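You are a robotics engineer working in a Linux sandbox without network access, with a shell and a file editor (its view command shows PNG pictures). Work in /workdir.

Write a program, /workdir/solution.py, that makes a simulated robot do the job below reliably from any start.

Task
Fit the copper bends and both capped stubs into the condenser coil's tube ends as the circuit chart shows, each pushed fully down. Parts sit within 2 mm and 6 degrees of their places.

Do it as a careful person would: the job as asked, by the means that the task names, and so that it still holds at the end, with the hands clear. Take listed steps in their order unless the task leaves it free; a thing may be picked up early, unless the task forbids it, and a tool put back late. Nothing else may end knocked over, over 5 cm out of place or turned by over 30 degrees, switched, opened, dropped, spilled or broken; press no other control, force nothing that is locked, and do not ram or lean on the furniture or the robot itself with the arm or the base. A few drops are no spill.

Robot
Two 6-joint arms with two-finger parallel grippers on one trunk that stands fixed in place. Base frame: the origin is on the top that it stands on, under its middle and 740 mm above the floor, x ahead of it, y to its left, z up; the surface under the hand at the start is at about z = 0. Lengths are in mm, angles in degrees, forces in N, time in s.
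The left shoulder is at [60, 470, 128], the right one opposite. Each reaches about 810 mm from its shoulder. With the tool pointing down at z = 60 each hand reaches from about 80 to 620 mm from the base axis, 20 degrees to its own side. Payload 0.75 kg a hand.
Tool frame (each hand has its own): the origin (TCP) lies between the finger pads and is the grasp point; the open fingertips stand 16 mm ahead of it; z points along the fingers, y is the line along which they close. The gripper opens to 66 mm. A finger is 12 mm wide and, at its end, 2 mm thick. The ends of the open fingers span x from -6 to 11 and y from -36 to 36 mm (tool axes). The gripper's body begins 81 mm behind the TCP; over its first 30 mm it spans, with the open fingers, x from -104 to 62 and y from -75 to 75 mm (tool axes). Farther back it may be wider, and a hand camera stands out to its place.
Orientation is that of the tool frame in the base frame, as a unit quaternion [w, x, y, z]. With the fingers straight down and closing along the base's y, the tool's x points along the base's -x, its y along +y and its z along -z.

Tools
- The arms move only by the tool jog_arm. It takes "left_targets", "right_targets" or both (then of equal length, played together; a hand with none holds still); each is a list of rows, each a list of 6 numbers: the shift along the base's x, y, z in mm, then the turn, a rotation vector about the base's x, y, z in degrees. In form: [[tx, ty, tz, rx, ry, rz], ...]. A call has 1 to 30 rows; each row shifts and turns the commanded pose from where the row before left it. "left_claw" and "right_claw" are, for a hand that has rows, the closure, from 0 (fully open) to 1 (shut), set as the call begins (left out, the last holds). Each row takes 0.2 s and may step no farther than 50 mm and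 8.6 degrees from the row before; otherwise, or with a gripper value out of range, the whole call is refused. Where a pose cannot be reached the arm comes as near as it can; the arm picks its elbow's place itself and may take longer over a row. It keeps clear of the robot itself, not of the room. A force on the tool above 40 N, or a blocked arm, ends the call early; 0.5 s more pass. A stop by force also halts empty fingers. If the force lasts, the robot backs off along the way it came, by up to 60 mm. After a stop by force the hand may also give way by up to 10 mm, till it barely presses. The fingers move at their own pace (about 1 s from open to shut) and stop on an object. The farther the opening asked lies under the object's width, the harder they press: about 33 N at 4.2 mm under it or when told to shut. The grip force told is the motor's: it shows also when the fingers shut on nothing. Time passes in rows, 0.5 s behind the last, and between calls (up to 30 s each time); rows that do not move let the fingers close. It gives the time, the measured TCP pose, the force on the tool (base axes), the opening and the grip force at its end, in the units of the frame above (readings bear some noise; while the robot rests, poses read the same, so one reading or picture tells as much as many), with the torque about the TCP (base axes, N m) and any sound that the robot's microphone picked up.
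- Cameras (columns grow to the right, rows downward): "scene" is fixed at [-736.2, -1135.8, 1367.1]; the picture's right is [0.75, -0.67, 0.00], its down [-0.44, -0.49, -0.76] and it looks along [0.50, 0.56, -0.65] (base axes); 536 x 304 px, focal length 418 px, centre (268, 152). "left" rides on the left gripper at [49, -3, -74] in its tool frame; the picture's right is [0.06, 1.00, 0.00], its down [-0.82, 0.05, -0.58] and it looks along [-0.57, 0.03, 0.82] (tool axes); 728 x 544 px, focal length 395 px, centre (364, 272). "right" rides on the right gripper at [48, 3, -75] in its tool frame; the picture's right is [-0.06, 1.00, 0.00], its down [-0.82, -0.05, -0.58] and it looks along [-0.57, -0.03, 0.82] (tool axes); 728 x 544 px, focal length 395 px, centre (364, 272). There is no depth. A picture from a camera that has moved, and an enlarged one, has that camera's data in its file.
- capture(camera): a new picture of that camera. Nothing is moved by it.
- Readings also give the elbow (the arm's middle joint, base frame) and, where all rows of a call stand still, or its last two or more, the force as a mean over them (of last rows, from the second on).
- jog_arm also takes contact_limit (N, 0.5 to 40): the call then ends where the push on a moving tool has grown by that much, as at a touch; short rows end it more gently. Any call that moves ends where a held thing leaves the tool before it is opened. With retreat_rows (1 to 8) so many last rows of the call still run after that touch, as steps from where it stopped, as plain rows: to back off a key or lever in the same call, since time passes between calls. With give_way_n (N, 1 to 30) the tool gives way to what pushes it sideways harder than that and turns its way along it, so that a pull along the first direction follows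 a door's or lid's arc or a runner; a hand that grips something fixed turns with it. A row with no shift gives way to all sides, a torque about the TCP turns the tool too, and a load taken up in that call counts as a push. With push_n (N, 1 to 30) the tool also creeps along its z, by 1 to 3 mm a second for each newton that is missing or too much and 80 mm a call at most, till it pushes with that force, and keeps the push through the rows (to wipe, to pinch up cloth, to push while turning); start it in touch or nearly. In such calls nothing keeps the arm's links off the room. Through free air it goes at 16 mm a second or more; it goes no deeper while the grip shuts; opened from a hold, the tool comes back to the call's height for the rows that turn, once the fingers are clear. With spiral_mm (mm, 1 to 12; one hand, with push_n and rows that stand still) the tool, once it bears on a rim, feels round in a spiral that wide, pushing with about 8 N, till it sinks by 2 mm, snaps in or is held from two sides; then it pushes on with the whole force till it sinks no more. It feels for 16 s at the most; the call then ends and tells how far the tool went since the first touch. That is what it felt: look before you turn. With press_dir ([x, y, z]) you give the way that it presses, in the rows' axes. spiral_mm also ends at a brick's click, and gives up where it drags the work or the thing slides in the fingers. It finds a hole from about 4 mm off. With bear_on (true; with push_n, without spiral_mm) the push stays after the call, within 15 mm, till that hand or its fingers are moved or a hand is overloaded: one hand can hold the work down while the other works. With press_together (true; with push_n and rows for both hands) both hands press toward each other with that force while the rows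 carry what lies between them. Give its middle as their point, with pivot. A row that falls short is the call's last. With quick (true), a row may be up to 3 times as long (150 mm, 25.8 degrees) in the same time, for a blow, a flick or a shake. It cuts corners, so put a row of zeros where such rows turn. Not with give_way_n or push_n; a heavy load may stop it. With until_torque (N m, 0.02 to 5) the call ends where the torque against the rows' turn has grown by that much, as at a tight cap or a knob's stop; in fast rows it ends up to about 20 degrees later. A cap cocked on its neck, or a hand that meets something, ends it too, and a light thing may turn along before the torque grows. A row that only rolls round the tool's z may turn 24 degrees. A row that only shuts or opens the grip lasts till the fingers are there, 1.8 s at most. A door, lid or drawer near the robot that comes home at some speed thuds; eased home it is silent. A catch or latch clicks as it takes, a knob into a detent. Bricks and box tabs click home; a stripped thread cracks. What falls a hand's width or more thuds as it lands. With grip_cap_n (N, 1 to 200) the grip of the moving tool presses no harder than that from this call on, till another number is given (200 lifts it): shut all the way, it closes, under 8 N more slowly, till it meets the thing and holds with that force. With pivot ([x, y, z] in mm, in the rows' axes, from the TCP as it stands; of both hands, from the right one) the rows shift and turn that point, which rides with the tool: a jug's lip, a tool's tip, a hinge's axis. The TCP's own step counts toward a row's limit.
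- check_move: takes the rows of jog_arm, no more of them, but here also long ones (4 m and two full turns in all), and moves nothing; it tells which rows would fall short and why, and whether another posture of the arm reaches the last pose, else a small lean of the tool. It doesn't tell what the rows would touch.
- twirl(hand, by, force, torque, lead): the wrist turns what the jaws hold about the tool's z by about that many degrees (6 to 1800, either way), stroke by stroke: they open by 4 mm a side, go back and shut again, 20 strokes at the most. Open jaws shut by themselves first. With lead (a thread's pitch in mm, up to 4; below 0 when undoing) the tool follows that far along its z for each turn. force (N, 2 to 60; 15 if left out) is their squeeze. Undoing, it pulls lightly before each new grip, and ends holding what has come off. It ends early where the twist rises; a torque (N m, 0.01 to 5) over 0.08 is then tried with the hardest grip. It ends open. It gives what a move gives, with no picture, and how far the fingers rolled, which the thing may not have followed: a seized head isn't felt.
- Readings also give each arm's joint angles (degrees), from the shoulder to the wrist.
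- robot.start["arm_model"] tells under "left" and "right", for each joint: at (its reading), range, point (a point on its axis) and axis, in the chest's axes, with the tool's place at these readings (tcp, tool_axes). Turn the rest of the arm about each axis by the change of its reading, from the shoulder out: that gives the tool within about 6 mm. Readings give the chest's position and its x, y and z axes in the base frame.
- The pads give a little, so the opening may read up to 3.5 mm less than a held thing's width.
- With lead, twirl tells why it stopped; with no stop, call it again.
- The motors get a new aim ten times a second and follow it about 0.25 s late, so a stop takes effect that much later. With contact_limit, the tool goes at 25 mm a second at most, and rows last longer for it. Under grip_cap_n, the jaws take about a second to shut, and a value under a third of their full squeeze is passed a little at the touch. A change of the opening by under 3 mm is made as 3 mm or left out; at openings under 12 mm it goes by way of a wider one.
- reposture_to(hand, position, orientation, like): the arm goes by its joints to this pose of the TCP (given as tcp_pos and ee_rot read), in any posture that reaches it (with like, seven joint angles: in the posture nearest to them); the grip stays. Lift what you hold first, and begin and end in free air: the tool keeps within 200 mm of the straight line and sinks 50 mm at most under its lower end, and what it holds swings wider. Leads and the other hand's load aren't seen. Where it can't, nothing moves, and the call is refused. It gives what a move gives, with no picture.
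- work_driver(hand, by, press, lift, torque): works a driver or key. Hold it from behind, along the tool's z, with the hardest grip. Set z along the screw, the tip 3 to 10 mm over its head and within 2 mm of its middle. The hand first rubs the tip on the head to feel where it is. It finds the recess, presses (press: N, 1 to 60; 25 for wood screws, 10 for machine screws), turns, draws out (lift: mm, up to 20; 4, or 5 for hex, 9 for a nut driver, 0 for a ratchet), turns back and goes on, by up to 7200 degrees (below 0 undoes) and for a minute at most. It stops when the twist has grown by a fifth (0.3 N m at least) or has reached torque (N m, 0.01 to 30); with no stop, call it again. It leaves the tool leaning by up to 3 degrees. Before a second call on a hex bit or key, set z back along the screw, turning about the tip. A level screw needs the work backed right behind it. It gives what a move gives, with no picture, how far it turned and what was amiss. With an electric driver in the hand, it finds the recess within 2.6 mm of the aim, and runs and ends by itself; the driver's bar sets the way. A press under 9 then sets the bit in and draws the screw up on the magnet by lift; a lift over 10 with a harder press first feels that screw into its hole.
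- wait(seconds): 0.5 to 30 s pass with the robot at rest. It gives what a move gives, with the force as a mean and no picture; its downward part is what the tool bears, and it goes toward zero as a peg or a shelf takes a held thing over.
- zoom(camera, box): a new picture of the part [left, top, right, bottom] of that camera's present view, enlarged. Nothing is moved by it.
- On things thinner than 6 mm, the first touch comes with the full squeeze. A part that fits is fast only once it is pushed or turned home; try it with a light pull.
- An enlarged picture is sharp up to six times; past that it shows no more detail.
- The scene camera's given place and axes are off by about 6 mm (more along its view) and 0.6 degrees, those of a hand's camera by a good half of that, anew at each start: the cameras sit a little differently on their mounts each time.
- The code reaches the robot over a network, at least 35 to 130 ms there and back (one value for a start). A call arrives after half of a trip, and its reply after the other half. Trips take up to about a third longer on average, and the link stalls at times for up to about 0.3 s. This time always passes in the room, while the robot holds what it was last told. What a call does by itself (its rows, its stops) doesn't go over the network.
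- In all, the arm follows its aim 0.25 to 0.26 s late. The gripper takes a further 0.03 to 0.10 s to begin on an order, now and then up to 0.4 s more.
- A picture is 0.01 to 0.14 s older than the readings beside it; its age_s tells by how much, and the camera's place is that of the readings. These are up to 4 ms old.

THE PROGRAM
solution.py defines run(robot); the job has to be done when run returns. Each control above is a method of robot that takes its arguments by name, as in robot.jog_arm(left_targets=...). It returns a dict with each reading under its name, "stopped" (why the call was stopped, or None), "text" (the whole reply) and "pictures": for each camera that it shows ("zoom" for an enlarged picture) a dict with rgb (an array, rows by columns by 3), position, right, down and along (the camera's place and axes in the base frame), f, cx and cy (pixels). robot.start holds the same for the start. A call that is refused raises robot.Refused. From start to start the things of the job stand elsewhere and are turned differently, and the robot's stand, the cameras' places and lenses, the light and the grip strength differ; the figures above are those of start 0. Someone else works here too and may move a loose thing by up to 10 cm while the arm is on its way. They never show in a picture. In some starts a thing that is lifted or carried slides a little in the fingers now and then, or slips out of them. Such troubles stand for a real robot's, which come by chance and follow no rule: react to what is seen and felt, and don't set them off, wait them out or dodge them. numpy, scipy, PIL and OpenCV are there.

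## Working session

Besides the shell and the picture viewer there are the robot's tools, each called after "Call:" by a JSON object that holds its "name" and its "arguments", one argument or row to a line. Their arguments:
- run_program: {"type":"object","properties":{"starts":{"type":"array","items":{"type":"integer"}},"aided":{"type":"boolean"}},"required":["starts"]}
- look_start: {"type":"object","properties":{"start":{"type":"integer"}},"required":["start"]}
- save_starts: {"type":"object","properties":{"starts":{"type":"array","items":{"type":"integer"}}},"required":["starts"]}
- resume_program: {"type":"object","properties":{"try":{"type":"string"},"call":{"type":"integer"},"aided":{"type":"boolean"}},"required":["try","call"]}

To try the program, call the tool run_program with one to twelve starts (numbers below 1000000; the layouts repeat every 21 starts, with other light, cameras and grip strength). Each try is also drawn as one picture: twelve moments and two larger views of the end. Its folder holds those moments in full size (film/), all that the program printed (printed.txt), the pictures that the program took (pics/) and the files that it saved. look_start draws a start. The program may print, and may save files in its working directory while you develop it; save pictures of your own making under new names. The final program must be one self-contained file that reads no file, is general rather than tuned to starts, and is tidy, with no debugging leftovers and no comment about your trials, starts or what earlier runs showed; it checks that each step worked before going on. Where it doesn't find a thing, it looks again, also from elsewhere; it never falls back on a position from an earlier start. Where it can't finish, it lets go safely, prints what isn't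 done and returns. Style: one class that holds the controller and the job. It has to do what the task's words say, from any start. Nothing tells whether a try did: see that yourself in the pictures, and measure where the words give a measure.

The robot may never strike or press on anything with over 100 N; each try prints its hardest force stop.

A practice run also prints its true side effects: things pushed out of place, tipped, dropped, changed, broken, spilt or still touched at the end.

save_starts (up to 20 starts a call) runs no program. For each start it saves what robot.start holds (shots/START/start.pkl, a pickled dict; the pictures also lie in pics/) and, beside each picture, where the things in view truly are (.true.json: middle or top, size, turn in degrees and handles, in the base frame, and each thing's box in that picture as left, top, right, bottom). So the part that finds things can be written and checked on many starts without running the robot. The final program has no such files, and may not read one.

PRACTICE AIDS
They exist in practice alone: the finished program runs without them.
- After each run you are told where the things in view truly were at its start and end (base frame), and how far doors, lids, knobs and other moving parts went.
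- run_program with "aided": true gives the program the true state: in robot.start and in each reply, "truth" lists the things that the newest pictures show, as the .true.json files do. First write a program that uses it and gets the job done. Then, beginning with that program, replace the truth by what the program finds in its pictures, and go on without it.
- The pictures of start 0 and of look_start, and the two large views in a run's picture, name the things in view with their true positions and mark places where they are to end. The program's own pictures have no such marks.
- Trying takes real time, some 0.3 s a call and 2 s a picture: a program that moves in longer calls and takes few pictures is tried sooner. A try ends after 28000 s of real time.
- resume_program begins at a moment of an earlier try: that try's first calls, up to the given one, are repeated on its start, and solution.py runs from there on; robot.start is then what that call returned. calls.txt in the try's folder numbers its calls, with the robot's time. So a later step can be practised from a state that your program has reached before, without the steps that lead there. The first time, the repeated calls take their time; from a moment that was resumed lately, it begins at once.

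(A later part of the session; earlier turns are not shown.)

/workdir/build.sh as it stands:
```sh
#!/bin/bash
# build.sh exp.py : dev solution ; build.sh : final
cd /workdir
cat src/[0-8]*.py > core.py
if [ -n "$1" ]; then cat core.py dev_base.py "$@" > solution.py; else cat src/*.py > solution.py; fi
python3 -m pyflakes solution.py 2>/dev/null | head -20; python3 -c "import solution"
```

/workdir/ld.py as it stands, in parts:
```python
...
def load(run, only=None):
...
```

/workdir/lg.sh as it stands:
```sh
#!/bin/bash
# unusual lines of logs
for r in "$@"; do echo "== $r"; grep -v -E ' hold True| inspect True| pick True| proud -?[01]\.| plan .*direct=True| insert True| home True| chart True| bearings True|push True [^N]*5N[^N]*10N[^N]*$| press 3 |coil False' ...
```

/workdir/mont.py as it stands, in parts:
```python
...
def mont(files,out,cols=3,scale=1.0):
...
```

```bash
cd /workdir; W=170 ./lg.sh $(cd runs; ls -d 022_*) | grep -v -E 'survey missing 0|put_down|plan .*direct=False|END \[\]'
```

```text
== 022_start113
59 134s survey missing 1
123 232s  push True [-1.1, -0.5, 14.1] 5N[3.6, -1.6, 10.0]F11 6N[1.3, -0.8, -2.0]F12 10N[1.6, -0.9, -2.3]F13
432 743s  ADDED short[331.1, 82.1, 27.3]y-75t15 0.71 TRUE[331.0, 80.0, 22.0]y-71t0
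== 022_start120
353 568s  LINEUP FAILED right [-1.1, -3.0, -1.4, -0.4, 0.2, -0.1]
== 022_start121
102 187s  proud 2.6 v102 n3 [(63, 0.86)] best[(78, 0.87)] TRUE[297.0, 55.0, 147.0]y90t0
379 659s  push True [1.2, 0.6, 14.8] 5N[0.5, 2.1, 8.8]F7 6N[1.0, 0.6, 0.1]F9 10N[1.3, 0.4, 0.0]F15
== 022_start122
204 364s  ADDED short[237.6, 112.9, 6.3]y60t90 0.61 
243 423s  REMOVED short[237.6, 112.9, 6.3]y60t90 
243 423s inspect False short[237.6, 112.9, 6.3]y60t90 v243 n0 [] best[] 
334 563s  proud 2.8 v334 n3 [(63, 0.83)] best[(85, 0.88)] TRUE[296.0, -36.0, 147.0]y-90t0
== 022_start123
101 200s  push True [-1.0, 2.1, 16.3] 5N[-1.0, 2.1, 12.2]F12 6N[0.2, 0.2, 0.8]F17 10N[0.2, 0.2, 0.8]F10
269 505s  LINEUP FAILED left [-2.3, 1.9, 1.3, 0.3, 0.1, 0.1]
453 794s  LINEUP FAILED right [1.0, -2.7, -2.4, -0.7, -0.1, -0.1]
== 022_start124
== 022_start134
58 131s survey missing 1
119 232s  push True [0.1, 0.7, 16.3] 5N[3.1, -2.3, 10.1]F7 6N[0.1, -1.8, 9.1]F13 7N[-0.1, -1.9, -2.5]F11 10N[0.8, -2.0, -2.9]F14
244 STOP stopped in row 5 (right hand): the held thing left the tool; the commanded pose is now the measured one
244 437s DROPPED at [12.4, 194.5, 33.5]
248 442s  ADDED short[20.4, 191.5, 6.3]y24t90 0.66 TRUE[21.0, 189.0, 6.0]y-158t91
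248 442s after drop missing 1
469 819s  ADDED short[330.2, 87.3, 27.3]y105t15 0.63 TRUE[331.0, 80.0, 22.0]y-71t0
521 918s  push True [0.3, 0.6, 15.7] 5N[1.3, 2.0, 7.7]F6 6N[1.0, 2.2, 7.3]F10 7N[-0.9, 0.3, -0.1]F10 10N[-0.2, 1.1, -1.0]F13
== 022_start155
120 232s  push True [-2.3, 0.4, 13.4] 5N[0.8, -0.0, 10.6]F9 6N[1.4, -0.6, 9.8]F14 7N[-0.4, -0.2, 5.8]F15 10N[0.4, -1.1, 2.4]F16 10N[0.5, -1.2, 2.3]F12
121 232s  proud 11.94 v121 n3 [(11, 0.32)] best[(46, 0.94)] TRUE[294.0, 106.0, 157.0]y89t5
123 234s  hold False [-1.7, -1.9, -7.6, 3.9, 0.4, -1.5] v123 n48 [(51, 0.61)] best[(59, 0.8)] short[294.1, 109.4, 181.3]y-89t5 TRUE[292.0, 109.0, 182.0]y89t5
123 234s insert False (11, 12)
181 336s  REACH FAILED left [67.8, 139.9, 16.4] [-3.2, 0.5, 0.3, -0.1, -0.0, -0.5]
```

```bash
cd /workdir; cp -r src tmp/src_022; ./build.sh; awk 'length>120' solution.py; grep -c -E 'truth|pickle|open\(' solution.py; md5sum solution.py; cp solution.py tmp/solution_023.py; tail -75 solution.py
```

```text
0
31cf635b1ca85f05e5ef1caf9e1eacb7  solution.py
    def hands_for(self, T):
        return sorted(HANDS, key=lambda hand: -SIDE[hand] * T[1, 3] - 120 * (hand == self.out))

    def is_filled(self, slot):
        """Looks whether a slot's part stands in it, from a second side if the first doesn't show it."""
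        place = self.place_of(slot)
        points = apply(place, slot.part.line[slot.part.line[:, 2] > 28][::4])
        near, far = self.hands_for(place)
        return any(self.look_over(hand, points, place[:3, 1]) and self.standing_proud(hand, slot) < np.inf
                   for hand in (near, near, far))

    def finish(self, slot, seen=False):
        """Makes sure that a slot's part is there, and presses it fully down."""
        slot.filled = True
        for _ in range(3):
            slot.filled = seen or self.is_filled(slot)
            slot.down, seen = slot.filled and self.press_home(slot), False
            if slot.down or not slot.filled:
                return

    def look_for_dropped(self, slot):
        """Looks below the hand for a part that has slipped out of it."""
        held, self.held = self.held, None
        spot = (self.tool(held.hand) @ held.pose)[:3, 3]
        self.grip(held.hand, 66)
        if np.linalg.norm((spot - self.place_of(slot)[:3, 3])[:2]) < 10:
            self.finish(slot)
        if not slot.filled:
            self.look_over(held.hand, np.array([[*spot[:2], 30]]))

    def fill(self, slot):
        """Fits a part into a slot, by way of the table where it has to be taken anew."""
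        for _ in range(14):
            if slot.filled:
                return
            if self.missing() > self.not_found or not any(item.part is slot.part for item in self.loose):
                self.survey()
            items, self.not_found = [item for item in self.loose if item.part is slot.part], self.missing()
            if not items:
                return
            item = min(items, key=lambda item: 200 * (item.failures // 2) - item.pose[1, 3] - 1000 * item.staged)
            item.staged = False
            way = self.inspect(item, self.hands_for(item.pose)) and self.plan(item, slot)[1]
            if not (way and self.pick(item, way.hand, way.grasp)):
                item.failures += 1
                print(f"No {slot.part.name} was taken up; looking again.")
            elif way.direct and self.insert(slot):
                self.finish(slot, self.standing_proud(way.hand, slot) < np.inf)
            elif self.holding():
                if way.direct:
                    print(f"The {slot.part.name} didn't go in as it was held; setting it down to take it anew.")
                self.put_down(slot)
            if self.held:
                print(f"The {slot.part.name} slipped out of the fingers; looking for it.")
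                self.look_for_dropped(slot)

    def do_job(self):
        if not self.get_bearings():
            print("Not done: the coil wasn't found, so nothing is fitted.")
        elif not self.read_chart():
            print("Not done: the circuit chart couldn't be read, so nothing is fitted.")
        for slot in self.slots * 3:
            self.fill(slot)
        if self.out:
            self.park(self.out)
        for hand in HANDS:
            self.grip(hand, 66)
        for slot in self.slots:
            if not slot.down:
                ends = " and ".join(f"{'back' if end > 9 else 'front'} {end % 10 + 1}" for end in slot.ends)
                print(f"Not done: the {slot.part.name} at {ends} isn't {'fully down' if slot.filled else 'fitted'}.")


def run(robot):
    CoilFitter(robot).do_job()
```

Call:
{"name": "run_program", "arguments": {
  "starts": [200,201,202,203,204,205,206,207,208,209,210],
  "aided": false
}}

```text
start 200: the program ran to its end; ended at 928 s after 571 calls; force stops 0; side effects: none; picture: runs/023_start200/film.png
truly, at the start (base frame, mm): short copper bend middle [84.0, 112.0, 27.0], turned -8.0 degrees; short copper bend middle [229.0, -87.0, 22.0], turned 105.0 degrees; short copper bend middle [219.0, -293.0, 22.0], turned 101.0 degrees; short copper bend middle [182.0, 180.0, 32.0], turned 77.0 degrees; short copper bend middle [169.0, 265.0, 32.0], turned 48.0 degrees; short copper bend middle [-47.0, -100.0, 22.0], turned 64.0 degrees; short copper bend middle [190.0, 33.0, 27.0], turned -68.0 degrees; tall copper crossover middle [164.0, -258.0, 43.0], turned -90.0 degrees; blue outlet stub middle [116.0, 260.0, 42.0], turned -90.0 degrees; circuit chart middle [484.0, -493.0, 133.0],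 turned -105.0 degrees
truly, at the end (base frame, mm): short copper bend middle [263.0, 86.0, 147.0], turned 90.0 degrees; short copper bend middle [296.0, -86.0, 147.0], turned -90.0 degrees; short copper bend middle [280.0, -152.0, 147.0], turned 30.0 degrees; short copper bend middle [297.0, 105.0, 147.0], turned -90.0 degrees; short copper bend middle [280.0, 153.0, 147.0], turned -150.0 degrees; short copper bend middle [280.0, -19.0, 147.0], turned 150.0 degrees; short copper bend middle [280.0, 38.0, 147.0], turned -150.0 degrees; short copper bend middle [264.0, -105.0, 147.0], turned 90.0 degrees; tall copper crossover middle [280.0, -19.0, 158.0], turned -120.0 degrees; blue outlet stub middle [263.0, 181.0, 157.0], turned 58.0 degrees; red inlet stub middle [296.0, -181.0, 157.0], turned 29.0 degrees; circuit chart middle [484.0, -493.0, 133.0], turned -105.0 degrees; leaflet middle [481.0, 455.0, 133.0], turned -74.0 degrees
No short bend was taken up; looking again.

start 201: the program ran to its end; ended at 873 s after 523 calls; force stops 0; side effects: none; picture: runs/023_start201/film.png
truly, at the start (base frame, mm): short copper bend middle [116.0, 184.0, 32.0], turned 18.0 degrees; short copper bend middle [269.0, 357.0, 6.0], turned -67.0 degrees; short copper bend middle [15.0, 129.0, 22.0], turned 60.0 degrees; short copper bend middle [-25.0, 257.0, 22.0], turned -14.0 degrees; short copper bend middle [142.0, 59.0, 27.0], turned 140.0 degrees; short copper bend middle [97.0, 268.0, 27.0], turned -14.0 degrees; short copper bend middle [217.0, 145.0, 22.0], turned -42.0 degrees; tall copper crossover middle [164.0, -208.0, 43.0], turned -90.0 degrees; blue outlet stub middle [116.0, 310.0, 42.0], turned -90.0 degrees; circuit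 chart middle [461.0, -417.0, 133.0], turned -109.0 degrees
truly, at the end (base frame, mm): short copper bend middle [280.0, 88.0, 147.0], turned -150.0 degrees; short copper bend middle [280.0, 203.0, 147.0], turned -150.0 degrees; short copper bend middle [297.0, -35.0, 147.0], turned 90.0 degrees; short copper bend middle [263.0, 135.0, 147.0], turned 90.0 degrees; short copper bend middle [280.0, -102.0, 147.0], turned 30.0 degrees; short copper bend middle [263.0, -55.0, 147.0], turned 90.0 degrees; short copper bend middle [296.0, 155.0, 147.0], turned 90.0 degrees; short copper bend middle [280.0, 31.0, 147.0], turned -30.0 degrees; tall copper crossover middle [280.0, 31.0, 158.0], turned -120.0 degrees; blue outlet stub middle [263.0, 231.0, 157.0], turned 150.0 degrees; red inlet stub middle [296.0, -131.0, 157.0], turned 165.0 degrees; circuit chart middle [461.0, -417.0, 133.0], turned -109.0 degrees; leaflet middle [482.0, 504.0, 133.0], turned -73.0 degrees

start 202: the program ran to its end; ended at 870 s after 501 calls; force stops 0; side effects: none; picture: runs/023_start202/film.png
truly, at the start (base frame, mm): short copper bend middle [209.0, -67.0, 22.0], turned -92.0 degrees; short copper bend middle [194.0, -136.0, 27.0], turned 43.0 degrees; short copper bend middle [271.0, 367.0, 22.0], turned -135.0 degrees; short copper bend middle [36.0, 272.0, 22.0], turned 92.0 degrees; short copper bend middle [197.0, 204.0, 27.0], turned -161.0 degrees; short copper bend middle [-43.0, -82.0, 22.0], turned -117.0 degrees; short copper bend middle [182.0, 15.0, 22.0], turned -3.0 degrees; short copper bend middle [207.0, 68.0, 22.0], turned -153.0 degrees; tall copper crossover middle [164.0, -258.0, 43.0], turned -90.0 degrees; blue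 outlet stub middle [116.0, 260.0, 42.0], turned -90.0 degrees; red inlet stub middle [116.0, -260.0, 42.0], turned -90.0 degrees
truly, at the end (base frame, mm): short copper bend middle [297.0, -85.0, 147.0], turned 90.0 degrees; short copper bend middle [280.0, -153.0, 147.0], turned 30.0 degrees; short copper bend middle [280.0, 153.0, 147.0], turned 30.0 degrees; short copper bend middle [297.0, 105.0, 147.0], turned -90.0 degrees; short copper bend middle [263.0, 86.0, 147.0], turned -90.0 degrees; short copper bend middle [263.0, -105.0, 147.0], turned -90.0 degrees; short copper bend middle [280.0, -19.0, 147.0], turned -30.0 degrees; short copper bend middle [280.0, 38.0, 147.0], turned -150.0 degrees; tall copper crossover middle [280.0, -19.0, 158.0], turned 60.0 degrees; blue outlet stub middle [263.0, 181.0, 157.0], turned -76.0 degrees; red inlet stub middle [296.0, -181.0, 157.0], turned 30.0 degrees; circuit chart middle [468.0, -480.0, 133.0], turned -111.0 degrees; leaflet middle [478.0, 455.0, 133.0], turned -74.0 degrees

start 203: the program ran to its end; ended at 903 s after 512 calls; force stops 0; side effects: none; picture: runs/023_start203/film.png
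truly, at the start (base frame, mm): short copper bend middle [229.0, -105.0, 22.0], turned -74.0 degrees; short copper bend middle [174.0, 243.0, 32.0], turned 136.0 degrees; short copper bend middle [127.0, 11.0, 25.0], turned -39.0 degrees; short copper bend middle [-30.0, 110.0, 22.0], turned 156.0 degrees; short copper bend middle [151.0, -344.0, 22.0], turned 99.0 degrees; short copper bend middle [234.0, -319.0, 22.0], turned 110.0 degrees; short copper bend middle [31.0, 244.0, 22.0], turned -137.0 degrees; tall copper crossover middle [164.0, -258.0, 43.0], turned -90.0 degrees; blue outlet stub middle [116.0, 260.0, 42.0], turned -90.0 degrees; red inlet stub middle [116.0, -260.0, 42.0], turned -90.0 degrees; leaflet middle [478.0, 455.0, 133.0], turned -74.0 degrees; circuit chart middle [477.0, -478.0, 133.0], turned -107.0 degrees
truly, at the end (base frame, mm): short copper bend middle [280.0, -19.0, 147.0], turned 150.0 degrees; short copper bend middle [297.0, 105.0, 147.0], turned -90.0 degrees; short copper bend middle [280.0, 38.0, 147.0], turned 30.0 degrees; short copper bend middle [264.0, 85.0, 147.0], turned -90.0 degrees; short copper bend middle [280.0, -152.0, 147.0], turned -150.0 degrees; short copper bend middle [264.0, -104.0, 147.0], turned -90.0 degrees; short copper bend middle [280.0, 153.0, 147.0], turned 30.0 degrees; short copper bend middle [296.0, -86.0, 147.0], turned 90.0 degrees; tall copper crossover middle [280.0, -19.0, 158.0], turned -120.0 degrees; blue outlet stub middle [263.0, 181.0, 157.0], turned 148.0 degrees; red inlet stub middle [296.0, -181.0, 157.0], turned 118.0 degrees; circuit chart middle [477.0, -478.0, 133.0], turned -107.0 degrees; leaflet middle [478.0, 455.0, 133.0], turned -74.0 degrees

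start 204: the program ran to its end; ended at 823 s after 510 calls; force stops 0; side effects: none; picture: runs/023_start204/film.png
truly, at the start (base frame, mm): short copper bend middle [35.0, -161.0, 22.0], turned 67.0 degrees; short copper bend middle [132.0, 143.0, 32.0], turned 87.0 degrees; short copper bend middle [219.0, -7.0, 22.0], turned -44.0 degrees; short copper bend middle [211.0, 56.0, 22.0], turned 142.0 degrees; short copper bend middle [116.0, -104.0, 32.0], turned -90.0 degrees; short copper bend middle [28.0, 191.0, 22.0], turned 116.0 degrees; tall copper crossover middle [164.0, -208.0, 43.0], turned -90.0 degrees; red inlet stub middle [116.0, -210.0, 42.0], turned -90.0 degrees; circuit chart middle [473.0, -437.0, 133.0], turned -110.0 degrees
truly, at the end (base frame, mm): short copper bend middle [280.0, -103.0, 147.0], turned 30.0 degrees; short copper bend middle [280.0, 202.0, 147.0], turned 30.0 degrees; short copper bend middle [264.0, 136.0, 147.0], turned 90.0 degrees; short copper bend middle [280.0, 31.0, 147.0], turned -30.0 degrees; short copper bend middle [280.0, 88.0, 147.0], turned -150.0 degrees; short copper bend middle [296.0, -36.0, 147.0], turned -90.0 degrees; short copper bend middle [296.0, 155.0, 147.0], turned -90.0 degrees; short copper bend middle [264.0, -55.0, 147.0], turned -90.0 degrees; tall copper crossover middle [280.0, 31.0, 158.0], turned -120.0 degrees; blue outlet stub middle [263.0, 231.0, 157.0], turned 104.0 degrees; red inlet stub middle [296.0, -131.0, 157.0], turned 28.0 degrees; circuit chart middle [473.0, -437.0, 133.0], turned -110.0 degrees; leaflet middle [480.0, 516.0, 133.0], turned -73.0 degrees

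start 205: the program ran to its end; ended at 2913 s after 1342 calls; force stops 2, the hardest at 54 N; side effects: none; picture: runs/023_start205/film.png
truly, at the start (base frame, mm): short copper bend middle [129.0, -236.0, 32.0], turned -108.0 degrees; short copper bend middle [118.0, -160.0, 32.0], turned -139.0 degrees; short copper bend middle [54.0, -72.0, 22.0], turned -83.0 degrees; short copper bend middle [-34.0, 102.0, 22.0], turned 55.0 degrees; short copper bend middle [28.0, 154.0, 22.0], turned 73.0 degrees; short copper bend middle [198.0, -421.0, 22.0], turned 70.0 degrees; short copper bend middle [183.0, -64.0, 6.0], turned 158.0 degrees; short copper bend middle [1.0, -242.0, 22.0], turned 32.0 degrees; tall copper crossover middle [164.0, -308.0, 43.0], turned -90.0 degrees; blue outlet stub middle [116.0, 210.0, 42.0], turned -90.0 degrees; red inlet stub middle [116.0, -310.0, 42.0], turned -90.0 degrees; leaflet middle [476.0, 416.0, 133.0], turned -71.0 degrees; circuit chart middle [478.0, -505.0, 133.0], turned -106.0 degrees
truly, at the end (base frame, mm): short copper bend middle [280.0, -69.0, 147.0], turned 150.0 degrees; short copper bend middle [280.0, -12.0, 147.0], turned -150.0 degrees; short copper bend middle [264.0, 35.0, 147.0], turned -90.0 degrees; short copper bend middle [297.0, 55.0, 147.0], turned 90.0 degrees; short copper bend middle [280.0, 103.0, 147.0], turned -150.0 degrees; short copper bend middle [264.0, -155.0, 147.0], turned -90.0 degrees; short copper bend middle [8.0, 174.0, 22.0], turned -180.0 degrees; short copper bend middle [297.0, -136.0, 147.0], turned 90.0 degrees; tall copper crossover middle [280.0, -69.0, 158.0], turned -120.0 degrees; blue outlet stub middle [263.0, 131.0, 157.0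], turned -69.0 degrees; red inlet stub middle [296.0, -231.0, 157.0], turned 89.0 degrees; leaflet middle [476.0, 416.0, 133.0], turned -71.0 degrees; circuit chart middle [478.0, -505.0, 133.0], turned -106.0 degrees
No short bend was taken up; looking again.
No short bend was taken up; looking again.
No short bend was taken up; looking again.
No short bend was taken up; looking again.
No short bend was taken up; looking again.
No short bend was taken up; looking again.
No short bend was taken up; looking again.
No short bend was taken up; looking again.
No short bend was taken up; looking again.
No short bend was taken up; looking again.
No short bend was taken up; looking again.
No short bend was taken up; looking again.
No short bend was taken up; looking again.
No short bend was taken up; looking again.
No short bend was taken up; looking again.
No short bend was taken up; looking again.
No short bend was taken up; looking again.
No short bend was taken up; looking again.
No short bend was taken up; looking again.
No short bend was taken up; looking again.
Not done: the short bend at back 9 and front 10 isn't fitted.

start 206: the program ran to its end; ended at 898 s after 540 calls; force stops 0; side effects: none; picture: runs/023_start206/film.png
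truly, at the start (base frame, mm): short copper bend middle [216.0, 222.0, 22.0], turned -27.0 degrees; short copper bend middle [212.0, 122.0, 22.0], turned -99.0 degrees; short copper bend middle [62.0, 180.0, 22.0], turned 115.0 degrees; short copper bend middle [22.0, 330.0, 22.0], turned 70.0 degrees; short copper bend middle [74.0, -287.0, 22.0], turned -95.0 degrees; short copper bend middle [163.0, 99.0, 32.0], turned -70.0 degrees; short copper bend middle [211.0, 302.0, 6.0], turned 88.0 degrees; short copper bend middle [176.0, -291.0, 22.0], turned -117.0 degrees; tall copper crossover middle [164.0, -208.0, 43.0], turned -90.0 degrees; blue outlet stub middle [116.0, 310.0, 42.0], turned -90.0 degrees; red inlet stub middle [116.0, -210.0, 42.0], turned -90.0 degrees; circuit chart middle [478.0, -405.0, 133.0], turned -106.0 degrees; leaflet middle [472.0, 540.0, 133.0], turned -70.0 degrees
truly, at the end (base frame, mm): short copper bend middle [263.0, 136.0, 147.0], turned 90.0 degrees; short copper bend middle [280.0, 31.0, 147.0], turned -30.0 degrees; short copper bend middle [280.0, 88.0, 147.0], turned -150.0 degrees; short copper bend middle [280.0, 202.0, 147.0], turned -150.0 degrees; short copper bend middle [263.0, -55.0, 147.0], turned -90.0 degrees; short copper bend middle [297.0, -36.0, 147.0], turned -90.0 degrees; short copper bend middle [297.0, 155.0, 147.0], turned -90.0 degrees; short copper bend middle [280.0, -103.0, 147.0], turned -150.0 degrees; tall copper crossover middle [280.0, 31.0, 158.0], turned -120.0 degrees; blue outlet stub middle [263.0, 231.0, 157.0], turned -70.0 degrees; red inlet stub middle [296.0, -131.0, 157.0], turned 31.0 degrees; circuit chart middle [478.0, -405.0, 133.0], turned -106.0 degrees; leaflet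 middle [472.0, 540.0, 133.0], turned -70.0 degrees

start 207: the program ran to its end; ended at 1026 s after 577 calls; force stops 0; side effects: none; picture: runs/023_start207/film.png
truly, at the start (base frame, mm): short copper bend middle [44.0, 331.0, 22.0], turned -61.0 degrees; short copper bend middle [159.0, 299.0, 32.0], turned 105.0 degrees; short copper bend middle [217.0, 117.0, 6.0], turned 113.0 degrees; short copper bend middle [228.0, -33.0, 22.0], turned -96.0 degrees; short copper bend middle [71.0, 205.0, 27.0], turned -4.0 degrees; short copper bend middle [132.0, -135.0, 32.0], turned -91.0 degrees; short copper bend middle [244.0, -286.0, 22.0], turned 68.0 degrees; short copper bend middle [92.0, 47.0, 22.0], turned 140.0 degrees; tall copper crossover middle [164.0, -208.0, 43.0], turned -90.0 degrees; blue outlet stub middle [116.0, 310.0, 42.0], turned -90.0 degrees; red inlet stub middle [116.0, -210.0, 42.0], turned -90.0 degrees; circuit chart middle [474.0, -452.0, 133.0], turned -106.0 degrees; leaflet middle [478.0, 505.0, 133.0], turned -74.0 degrees
truly, at the end (base frame, mm): short copper bend middle [280.0, 202.0, 147.0], turned -150.0 degrees; short copper bend middle [297.0, 155.0, 147.0], turned -90.0 degrees; short copper bend middle [280.0, 88.0, 147.0], turned 30.0 degrees; short copper bend middle [297.0, -35.0, 147.0], turned 90.0 degrees; short copper bend middle [264.0, 136.0, 147.0], turned 90.0 degrees; short copper bend middle [264.0, -55.0, 147.0], turned -90.0 degrees; short copper bend middle [280.0, -102.0, 147.0], turned 30.0 degrees; short copper bend middle [280.0, 31.0, 147.0], turned -30.0 degrees; tall copper crossover middle [280.0, 31.0, 158.0], turned -120.0 degrees; blue outlet stub middle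 [263.0, 231.0, 157.0], turned 150.0 degrees; red inlet stub middle [296.0, -131.0, 157.0], turned 21.0 degrees; circuit chart middle [474.0, -452.0, 133.0], turned -106.0 degrees; leaflet middle [478.0, 505.0, 133.0], turned -74.0 degrees
The short bend slipped out of the fingers; looking for it.

start 208: the program ran to its end; ended at 805 s after 502 calls; force stops 0; side effects: none; picture: runs/023_start208/film.png
truly, at the start (base frame, mm): short copper bend middle [32.0, 234.0, 22.0], turned 92.0 degrees; short copper bend middle [182.0, 409.0, 22.0], turned 6.0 degrees; short copper bend middle [145.0, -7.0, 32.0], turned -46.0 degrees; short copper bend middle [210.0, 68.0, 22.0], turned 101.0 degrees; short copper bend middle [60.0, -230.0, 22.0], turned 43.0 degrees; short copper bend middle [136.0, 101.0, 32.0], turned 83.0 degrees; short copper bend middle [161.0, -333.0, 22.0], turned 155.0 degrees; short copper bend middle [190.0, -119.0, 27.0], turned -42.0 degrees; tall copper crossover middle [164.0, -208.0, 43.0], turned -90.0 degrees; blue outlet stub middle [116.0, 310.0, 42.0], turned -90.0 degrees; red inlet stub middle [116.0, -210.0, 42.0], turned -90.0 degrees; leaflet middle [478.0, 505.0, 133.0], turned -74.0 degrees; circuit chart middle [478.0, -405.0, 133.0], turned -106.0 degrees
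truly, at the end (base frame, mm): short copper bend middle [297.0, 155.0, 147.0], turned -90.0 degrees; short copper bend middle [280.0, 203.0, 147.0], turned -150.0 degrees; short copper bend middle [280.0, 31.0, 147.0], turned -30.0 degrees; short copper bend middle [280.0, 88.0, 147.0], turned 30.0 degrees; short copper bend middle [264.0, -55.0, 147.0], turned 90.0 degrees; short copper bend middle [264.0, 136.0, 147.0], turned 90.0 degrees; short copper bend middle [280.0, -102.0, 147.0], turned 30.0 degrees; short copper bend middle [296.0, -36.0, 147.0], turned 90.0 degrees; tall copper crossover middle [280.0, 31.0, 158.0], turned -120.0 degrees; blue outlet stub middle [263.0, 231.0, 157.0], turned 61.0 degrees; red inlet stub middle [297.0, -131.0, 157.0], turned 43.0 degrees; circuit chart middle [478.0, -405.0, 133.0], turned -106.0 degrees; leaflet middle [478.0, 505.0, 133.0], turned -74.0 degrees

start 209: the program ran to its end; ended at 1057 s after 618 calls; force stops 0; side effects: none; picture: runs/023_start209/film.png
truly, at the start (base frame, mm): short copper bend middle [53.0, -241.0, 22.0], turned 56.0 degrees; short copper bend middle [78.0, 66.0, 22.0], turned 117.0 degrees; short copper bend middle [161.0, 320.0, 11.0], turned -122.0 degrees; short copper bend middle [112.0, 166.0, 32.0], turned 132.0 degrees; short copper bend middle [38.0, 230.0, 22.0], turned 107.0 degrees; short copper bend middle [225.0, -372.0, 22.0], turned 66.0 degrees; short copper bend middle [207.0, -57.0, 6.0], turned -88.0 degrees; short copper bend middle [225.0, -115.0, 22.0], turned 88.0 degrees; tall copper crossover middle [164.0, -258.0, 43.0], turned -90.0 degrees; blue outlet stub middle [116.0, 260.0, 42.0], turned -90.0 degrees; red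 inlet stub middle [116.0, -260.0, 42.0], turned -90.0 degrees; circuit chart middle [478.0, -484.0, 133.0], turned -105.0 degrees
truly, at the end (base frame, mm): short copper bend middle [263.0, -105.0, 147.0], turned 90.0 degrees; short copper bend middle [280.0, 38.0, 147.0], turned -150.0 degrees; short copper bend middle [280.0, 153.0, 147.0], turned 30.0 degrees; short copper bend middle [263.0, 86.0, 147.0], turned -90.0 degrees; short copper bend middle [296.0, 105.0, 147.0], turned -90.0 degrees; short copper bend middle [280.0, -153.0, 147.0], turned 30.0 degrees; short copper bend middle [280.0, -19.0, 147.0], turned -30.0 degrees; short copper bend middle [296.0, -86.0, 147.0], turned 90.0 degrees; tall copper crossover middle [280.0, -19.0, 158.0], turned -120.0 degrees; blue outlet stub middle [263.0, 181.0, 157.0], turned -75.0 degrees; red inlet stub middle [296.0, -181.0, 157.0], turned 30.0 degrees; circuit chart middle [478.0, -484.0, 133.0], turned -105.0 degrees; leaflet middle [486.0, 455.0, 133.0], turned -75.0 degrees

start 210: the program ran to its end; ended at 977 s after 592 calls; force stops 0; side effects: none; picture: runs/023_start210/film.png
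truly, at the start (base frame, mm): short copper bend middle [211.0, 45.0, 22.0], turned -99.0 degrees; short copper bend middle [180.0, 257.0, 27.0], turned 151.0 degrees; short copper bend middle [56.0, -235.0, 22.0], turned -97.0 degrees; short copper bend middle [161.0, -90.0, 32.0], turned 101.0 degrees; short copper bend middle [227.0, -34.0, 22.0], turned 82.0 degrees; short copper bend middle [102.0, -136.0, 32.0], turned 103.0 degrees; tall copper crossover middle [164.0, -258.0, 43.0], turned -90.0 degrees; red inlet stub middle [116.0, -260.0, 42.0], turned -90.0 degrees; leaflet middle [459.0, 465.0, 133.0], turned -70.0 degrees; circuit chart middle [470.0, -480.0, 133.0], turned -108.0 degrees
truly, at the end (base frame, mm): short copper bend middle [280.0, 153.0, 147.0], turned -150.0 degrees; short copper bend middle [280.0, 38.0, 147.0], turned 30.0 degrees; short copper bend middle [263.0, 86.0, 147.0], turned -90.0 degrees; short copper bend middle [297.0, 105.0, 147.0], turned 90.0 degrees; short copper bend middle [280.0, -152.0, 147.0], turned -150.0 degrees; short copper bend middle [296.0, -86.0, 147.0], turned 90.0 degrees; short copper bend middle [280.0, -19.0, 147.0], turned 150.0 degrees; short copper bend middle [264.0, -105.0, 147.0], turned 90.0 degrees; tall copper crossover middle [280.0, -19.0, 158.0], turned -120.0 degrees; blue outlet stub middle [263.0, 181.0, 157.0], turned 59.0 degrees; red inlet stub middle [296.0, -181.0, 157.0], turned 28.0 degrees; circuit chart middle [470.0, -480.0, 133.0], turned -108.0 degrees; leaflet middle [459.0, 465.0, 133.0], turned -70.0 degrees
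```

```bash
cd /workdir; python3 - <<'EOF'
import glob,json,os,numpy as np
fs=sorted(glob.glob('runs/023_start205/pics/*.json'),key=lambda f:int(os.path.basename(f).split('_')[0]))
print(len(fs)); print(open(fs[10]).read()[:500])
out=[]
for f in fs:
    d=json.load(open(f)); p=np.array(d['position']); a=np.array(d['along']); 
    hit=p+a*(20-p[2])/a[2]
    out.append(f"{os.path.basename(f)[:-5].replace('_zoom','z').replace('_left','L').replace('_right','R')}({p[0]:.0f},{p[1]:.0f},{p[2]:.0f})")
print(' '.join(out[55:175]))
EOF
```

```text
298
{"position": [214.7, -186.7, 359.4], "right": [0.062, 0.9975, -0.0323], "down": [0.8218, -0.0326, 0.5688], "along": [0.5664, -0.0619, -0.8218], "f": 394.6, "cx": 364.0, "cy": 272.0, "age_s": 0.024}
277L(2,240,197) 278z(2,240,197) 281z(62,175,140) 289L(70,172,212) 290z(70,172,212) 293z(71,173,139) 302R(186,-200,223) 303z(186,-200,223) 306z(64,-212,148) 312R(227,-40,258) 313z(227,-40,258) 325z(224,-44,221) 329z(218,-47,249) 344L(112,181,193) 345z(112,181,193) 350z(68,168,136) 359L(3,242,199) 360z(3,242,200) 363z(63,173,139) 372R(252,-236,196) 373z(252,-236,196) 376z(108,-311,153) 383R(226,-28,255) 384z(226,-28,255) 393z(226,-36,225) 397z(217,-30,258) 412R(49,-306,219) 413z(49,-306,219) 416z(71,-204,134) 426R(302,-62,260) 427z(303,-62,260) 436z(303,-69,225) 440z(304,-56,258) 455R(261,-458,219) 456z(261,-458,219) 460z(256,-333,121) 469R(255,-238,242) 470z(255,-238,242) 478z(252,-237,204) 482z(245,-255,234) 497L(71,242,194) 498z(71,242,194) 501z(66,173,134) 508L(18,186,211) 509z(18,186,211) 512z(64,177,139) 521L(-26,212,197) 522z(-26,212,197) 526z(66,174,140) 535L(39,249,197) 536z(39,249,197) 539z(62,173,139) 546L(3,239,197) 547z(3,239,197) 551z(66,171,140) 558L(-26,216,199) 559z(-26,216,199) 562z(64,175,139) 571L(2,240,196) 572z(2,240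,196) 575z(68,173,140) 583L(3,242,196) 584z(3,242,196) 587z(65,173,138) 594L(18,187,209) 595z(18,187,209) 598z(64,177,140) 606L(-27,137,196) 607z(-27,137,196) 610z(67,171,140) 618L(18,186,210) 619z(18,186,210) 622z(63,176,142) 629L(18,184,211) 630z(18,184,211) 633z(63,172,142) 640L(15,175,210) 641z(15,175,210) 644z(70,172,140) 652L(40,251,197) 653z(40,251,197) 656z(65,173,137) 664R(272,-368,212) 665z(272,-368,212) 668z(165,-387,176) 674R(251,-126,278) 675z(250,-126,278) 682z(247,-135,238) 687z(242,-145,266) 700L(191,203,230) 701z(191,203,230) 705z(43,133,146) 712L(235,79,284) 713z(235,79,284) 721z(234,81,246) 725z(230,72,279) 738R(120,-384,236) 739z(120,-384,236) 742z(119,-381,171) 750R(304,-165,279) 751z(304,-164,279) 759z(299,-171,245) 764z(300,-161,279) 777L(111,179,190) 778z(111,179,190) 781z(145,174,59) 793z(116,173,79) 796z(-0,203,144) 805L(3,246,215) 806z(3,246,215) 809z(52,195,153) 816z(52,199,155) 818z(60,175,150) 828L(4,247,217) 829z(4,247,217) 832z(-66,176,141) 839z(-54,178,146) 841z(-54,179,143) 850L(-53,276,191) 851z(-53,277,191)
```

View /workdir/runs/023_start205/film.png

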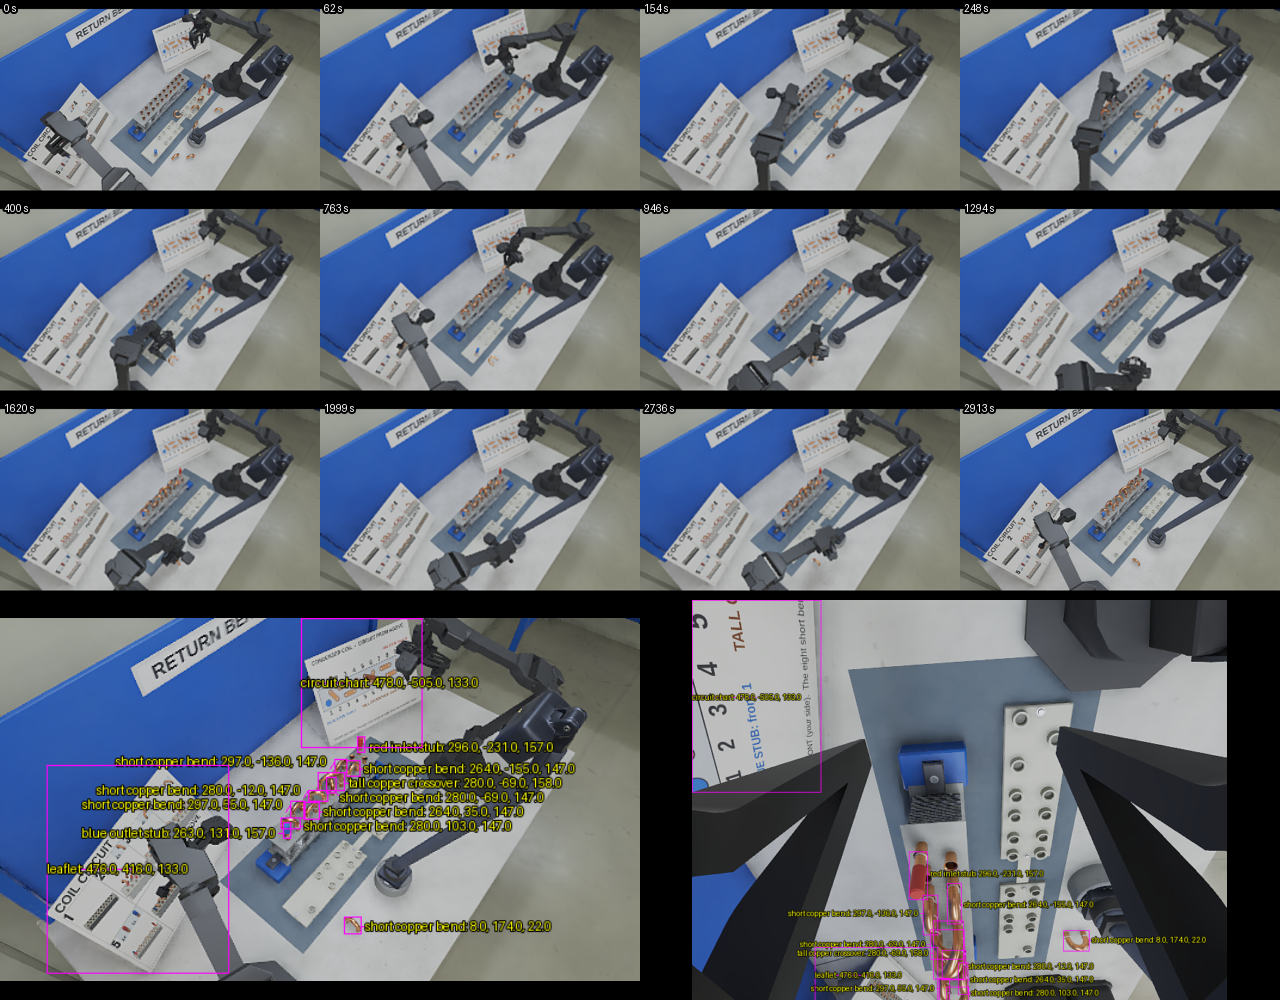

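```bash
cd /workdir; python3 - <<'EOF'
import glob,json,os,numpy as np,cv2
from mont import mont
fs=sorted(glob.glob('runs/023_start205/pics/*.json'),key=lambda f:int(os.path.basename(f).split('_')[0]))
out=[]
for f in fs:
    d=json.load(open(f)); p=np.array(d['position'])
    out.append(f"{os.path.basename(f)[:-5].replace('_zoom','z').replace('_left','L').replace('_right','R')}({p[0]:.0f},{p[1]:.0f},{p[2]:.0f})")
print(' '.join(out[40:56])); print(' '.join(out[175:215]))
ims=[]
for n in (278,281,290,781,809,832):
    im=cv2.imread(glob.glob(f'runs/023_start205/pics/{n}_*.png')[0]); cv2.putText(im,str(n),(5,30),0,1,(0,255,255),2); ims.append(im)
mont(ims,'tmp/o.png',3,0.55)
EOF
./build.sh e5.py
```

```text
186R(270,-27,262) 187z(270,-27,262) 197z(264,-34,224) 201z(266,-44,254) 219R(185,-135,192) 220z(185,-135,192) 225z(207,-17,123) 235z(209,-21,125) 237z(80,166,148) 248L(106,177,193) 249z(106,177,193) 254z(70,168,137) 263L(15,176,211) 264z(15,176,211) 267z(70,175,136) 277L(2,240,197)
855z(-95,173,122) 862z(-79,174,128) 864z(-76,176,124) 873L(-28,107,215) 874z(-28,107,215) 877z(-89,177,123) 882z(-73,174,126) 884z(-74,176,125) 895L(-29,108,216) 896z(-29,108,216) 899z(-66,175,143) 904z(-56,174,143) 906z(-57,176,141) 915L(-53,280,192) 916z(-53,280,192) 919z(85,171,142) 927z(75,179,143) 929z(75,174,140) 938L(47,106,212) 939z(47,106,212) 943z(-92,173,125) 948z(-75,172,123) 950z(-75,175,122) 960L(-31,108,216) 961z(-31,108,216) 965z(111,176,120) 973z(93,174,125) 975z(93,180,121) 985L(50,105,214) 986z(50,105,214) 991z(-66,173,146) 999z(-52,173,144) 1001z(-58,172,141) 1010L(-27,236,218) 1011z(-27,236,218) 1014z(89,172,140) 1020z(77,176,143) 1022z(73,174,141) 1031L(66,277,192) 1033z(66,277,192)
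```

View /workdir/tmp/o.png

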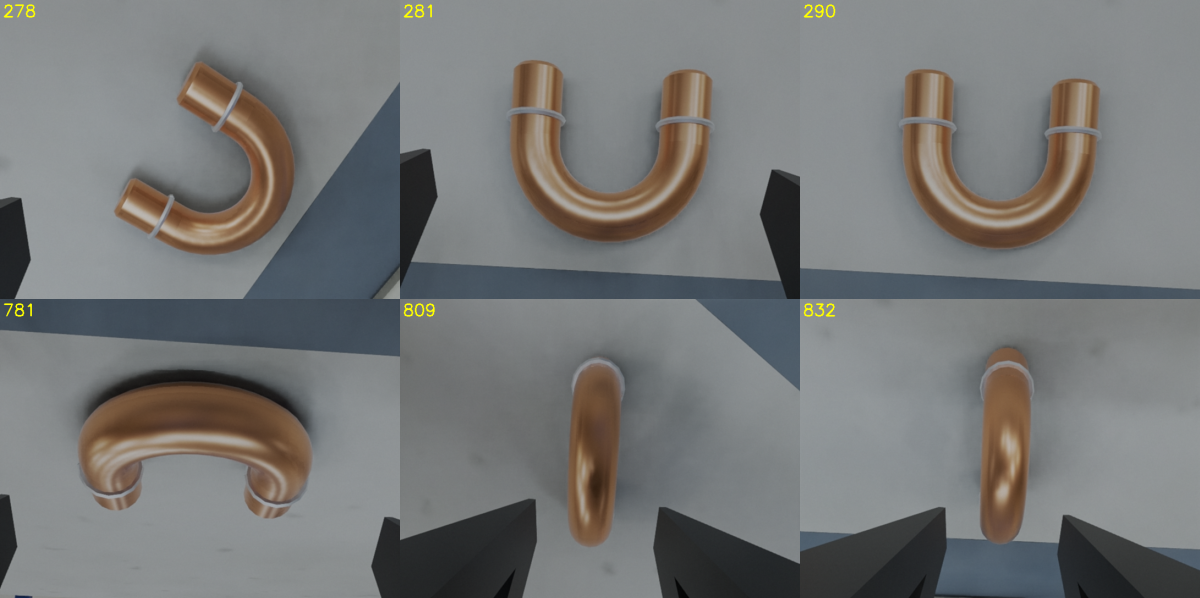

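Call:
{"name": "run_program", "arguments": {
  "starts": [205],
  "aided": true
}}

```text
start 205: the program ran to its end; ended at 1001 s after 574 calls; force stops 0; side effects: none; picture: runs/024_start205/film.png
truly, at the start (base frame, mm): short copper bend middle [129.0, -236.0, 32.0], turned -108.0 degrees; short copper bend middle [118.0, -160.0, 32.0], turned -139.0 degrees; short copper bend middle [54.0, -72.0, 22.0], turned -83.0 degrees; short copper bend middle [-34.0, 102.0, 22.0], turned 55.0 degrees; short copper bend middle [28.0, 154.0, 22.0], turned 73.0 degrees; short copper bend middle [198.0, -421.0, 22.0], turned 70.0 degrees; short copper bend middle [183.0, -64.0, 6.0], turned 158.0 degrees; short copper bend middle [1.0, -242.0, 22.0], turned 32.0 degrees; tall copper crossover middle [164.0, -308.0, 43.0], turned -90.0 degrees; blue outlet stub middle [116.0, 210.0, 42.0], turned -90.0 degrees; red inlet stub middle [116.0, -310.0, 42.0], turned -90.0 degrees; leaflet middle [476.0, 416.0, 133.0], turned -71.0 degrees; circuit chart middle [478.0, -505.0, 133.0], turned -106.0 degrees
truly, at the end (base frame, mm): short copper bend middle [296.0, -136.0, 147.0], turned 90.0 degrees; short copper bend middle [280.0, -69.0, 147.0], turned 150.0 degrees; short copper bend middle [263.0, 35.0, 147.0], turned -90.0 degrees; short copper bend middle [297.0, 55.0, 147.0], turned 90.0 degrees; short copper bend middle [280.0, 103.0, 147.0], turned -150.0 degrees; short copper bend middle [280.0, -202.0, 147.0], turned -150.0 degrees; short copper bend middle [280.0, -12.0, 147.0], turned -150.0 degrees; short copper bend middle [264.0, -155.0, 147.0], turned -90.0 degrees; tall copper crossover middle [280.0, -69.0, 158.0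], turned -120.0 degrees; blue outlet stub middle [263.0, 131.0, 157.0], turned 152.0 degrees; red inlet stub middle [296.0, -231.0, 157.0], turned 0.0 degrees; leaflet middle [476.0, 416.0, 133.0], turned -71.0 degrees; circuit chart middle [478.0, -505.0, 133.0], turned -106.0 degrees
No short bend was taken up; looking again.
No short bend was taken up; looking again.
The short bend didn't go in as it was held; setting it down to take it anew.
```

```bash
cd /workdir; grep bearings runs/024_start205/log.txt | cut -c1-300; awk '$1>=205 && $1<=335' runs/024_start205/log.txt | cut -c1-215
```

```text
27 62s bearings True 10 [284.3, -47.2, 137.0] [-0.3, 0.9, -0.6, 1.9, 0.5, -2.9, -0.1, -0.3, -0.2, -0.1, -0.1, 0.0] [-0.1, 0.1, -0.3, 1.0, -1.3, 2.4, -0.0, 0.5, -0.0, -0.0, -0.1, -0.0]
205 393s pick False short[33.5, 171.4, 7.4]y89t93 v201 n1 [(211, 0.97)] best[(211, 0.97)] w 65.5 False
209 397s inspect True short[34.3, 169.3, 7.7]y89t91 v209 n7 [(195, 1.0)] best[(200, 1.0)] TRUE[31.0, 171.0, 6.0]y89t91
209 397s plan (13, 4) 10.2 left g2.5 w51 direct=False 3s
216 410s  REACH FAILED left [33.7, 171.3, 15.2] [1.2, -4.4, 7.1, -0.1, -0.0, 1.4]
218 413s pick False short[33.4, 171.3, 7.3]y89t93 v212 n1 [(208, 0.94)] best[(208, 0.94)] w 65.5 False
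222 416s inspect True short[34.6, 170.5, 7.6]y89t93 v222 n5 [(199, 0.96)] best[(204, 0.98)] TRUE[31.0, 171.0, 6.0]y89t91
222 416s plan (13, 4) 11.1 left g2.5 w51 direct=False 3s
232 432s pick True short[34.0, 171.6, 7.3]y89t94 v225 n1 [(211, 0.97)] best[(211, 0.97)] w 49.3 [-1.3, 0.0, 0.4, -0.3, -0.3, 0.2]
233 432s  hold True [1.6, -0.2, 0.0, 0.3, 0.7, -0.2] v233 n5 [(180, 0.96)] best[(182, 0.96)] short[33.2, 171.8, 43.8]y89t94 TRUE[31.0, 171.0, 42.0]y89t91
235 440s  hold True [-0.0, -0.0, -0.3, -0.2, 2.2, -0.4] v235 n32 [(155, 0.82)] best[(145, 0.94)] short[13.8, 171.2, 65.8]y58t2 TRUE[14.0, 173.0, 61.0]y58t5
238 446s  press 3 from [9.4, 171.3, 7.1] to [8.0, 169.2, 5.5] F [4.1, 4.7, 8.0] w 49.3
241 450s put_down short[8.1, 169.5, 21.8]y60t1
245 455s inspect True short[12.6, 169.5, 25.8]y59t1 v245 n3 [(173, 0.97)] best[(174, 0.97)] TRUE[11.0, 171.0, 22.0]y60t0
245 455s plan (13, 4) 3.7 left g0.0 w13 direct=True 1s
253 471s pick True short[11.6, 169.3, 22.7]y59t1 v248 n1 [(116, 0.99)] best[(116, 0.99)] w 9.4 [-0.9, 0.1, -1.1, -0.2, -0.0, 0.3]
256 477s  hold True [-0.4, 1.2, -3.6, -2.5, -2.4, -0.1] v256 n5 [(70, 0.98)] best[(70, 0.98)] short[284.4, -14.9, 182.2]y31t4 TRUE[281.0, -18.0, 181.0]y30t2
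256 477s insert False (13, 4)
257 477s  hold True [0.0, -0.0, -0.1, 0.0, -0.2, 0.0] v257 n5 [(71, 0.97)] best[(72, 0.96)] short[284.4, -14.9, 182.3]y31t4 TRUE[281.0, -18.0, 181.0]y30t2
259 483s  hold True [0.0, -0.1, 0.2, 0.2, 0.3, 0.1] v259 n5 [(70, 0.99)] best[(72, 1.0)] short[9.0, 174.4, 59.3]y-0t1 TRUE[8.0, 175.0, 56.0]y0t2
261 487s  press 3 from [9.7, 174.4, 8.0] to [9.8, 174.6, 3.7] F [-0.4, 1.7, 4.9] w 9.4
262 489s  press 3 from [9.8, 174.6, 3.7] to [9.8, 174.6, 3.5] F [0.5, 0.0, 8.0] w 9.4
265 493s put_down short[9.8, 174.5, 21.5]y-0t0
268 498s  ADDED blue [138.4, 228.7, 17.8]y132t90 0.79 
269 498s inspect True short[11.2, 175.7, 22.7]y0t0 v269 n3 [(142, 0.96)] best[(143, 0.97)] TRUE[9.0, 175.0, 22.0]y1t0
269 498s plan (13, 4) 2.7 left g1.4 w13 direct=True 0s
276 511s pick True short[10.1, 175.2, 22.8]y0t1 v272 n1 [(125, 0.98)] best[(125, 0.98)] w 10.5 [0.5, 0.1, -0.6, -0.2, 0.5, 0.2]
280 521s  hold True [-0.9, -0.3, -2.3, -0.1, -0.1, 0.1] v280 n5 [(75, 0.98)] best[(77, 1.0)] short[282.2, -12.9, 182.7]y-150t4 TRUE[278.0, -16.0, 181.0]y-150t4
289 534s  push True [-0.1, 0.5, 16.4] 5N[1.2, -1.1, -2.0]F6 10N[1.7, -1.8, -4.0]F14
290 534s  proud 1.32 v290 n3 [(32, 0.94)] best[(53, 0.95)] TRUE[280.0, -12.0, 147.0]y-150t0
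293 538s insert True (13, 4)
294 538s  proud 1.34 v294 n3 [(71, 1.0)] best[(91, 0.94)] TRUE[280.0, -12.0, 147.0]y-150t0
303 554s  home True 8N[0.6, -0.6, 0.8]F11 20N[1.2, -2.3, 1.1]F24
307 564s  REMOVED blue [138.4, 228.7, 17.8]y132t90 
308 564s inspect True short[122.3, -157.0, 31.6]y-139t1 v308 n3 [(136, 0.94)] best[(137, 0.94)] TRUE[118.0, -160.0, 32.0]y-139t0
308 564s plan (5, 15) 0.3 right g0.0 w13 direct=True 0s
317 579s pick True short[123.4, -157.3, 30.9]y-140t1 v311 n1 [(114, 0.98)] best[(114, 0.98)] w 11.2 [-0.2, 0.2, -0.2, -0.4, 0.2, 0.2]
320 584s  hold True [-0.0, 3.1, -0.9, -4.4, -0.7, -0.5] v320 n5 [(78, 0.98)] best[(78, 0.98)] short[285.0, -60.3, 185.0]y152t4 TRUE[281.0, -63.0, 185.0]y152t4
327 594s  push True [1.1, -0.9, 14.9] 5N[0.7, 0.4, 0.2]F9 10N[0.9, 0.8, 0.2]F12
328 594s  proud 0.46 v328 n3 [(44, 0.98)] best[(61, 0.96)] TRUE[280.0, -69.0, 147.0]y150t0
331 599s insert True (5, 15)
332 599s  proud 0.52 v332 n3 [(75, 1.0)] best[(88, 0.96)] TRUE[280.0, -69.0, 147.0]y150t0
```

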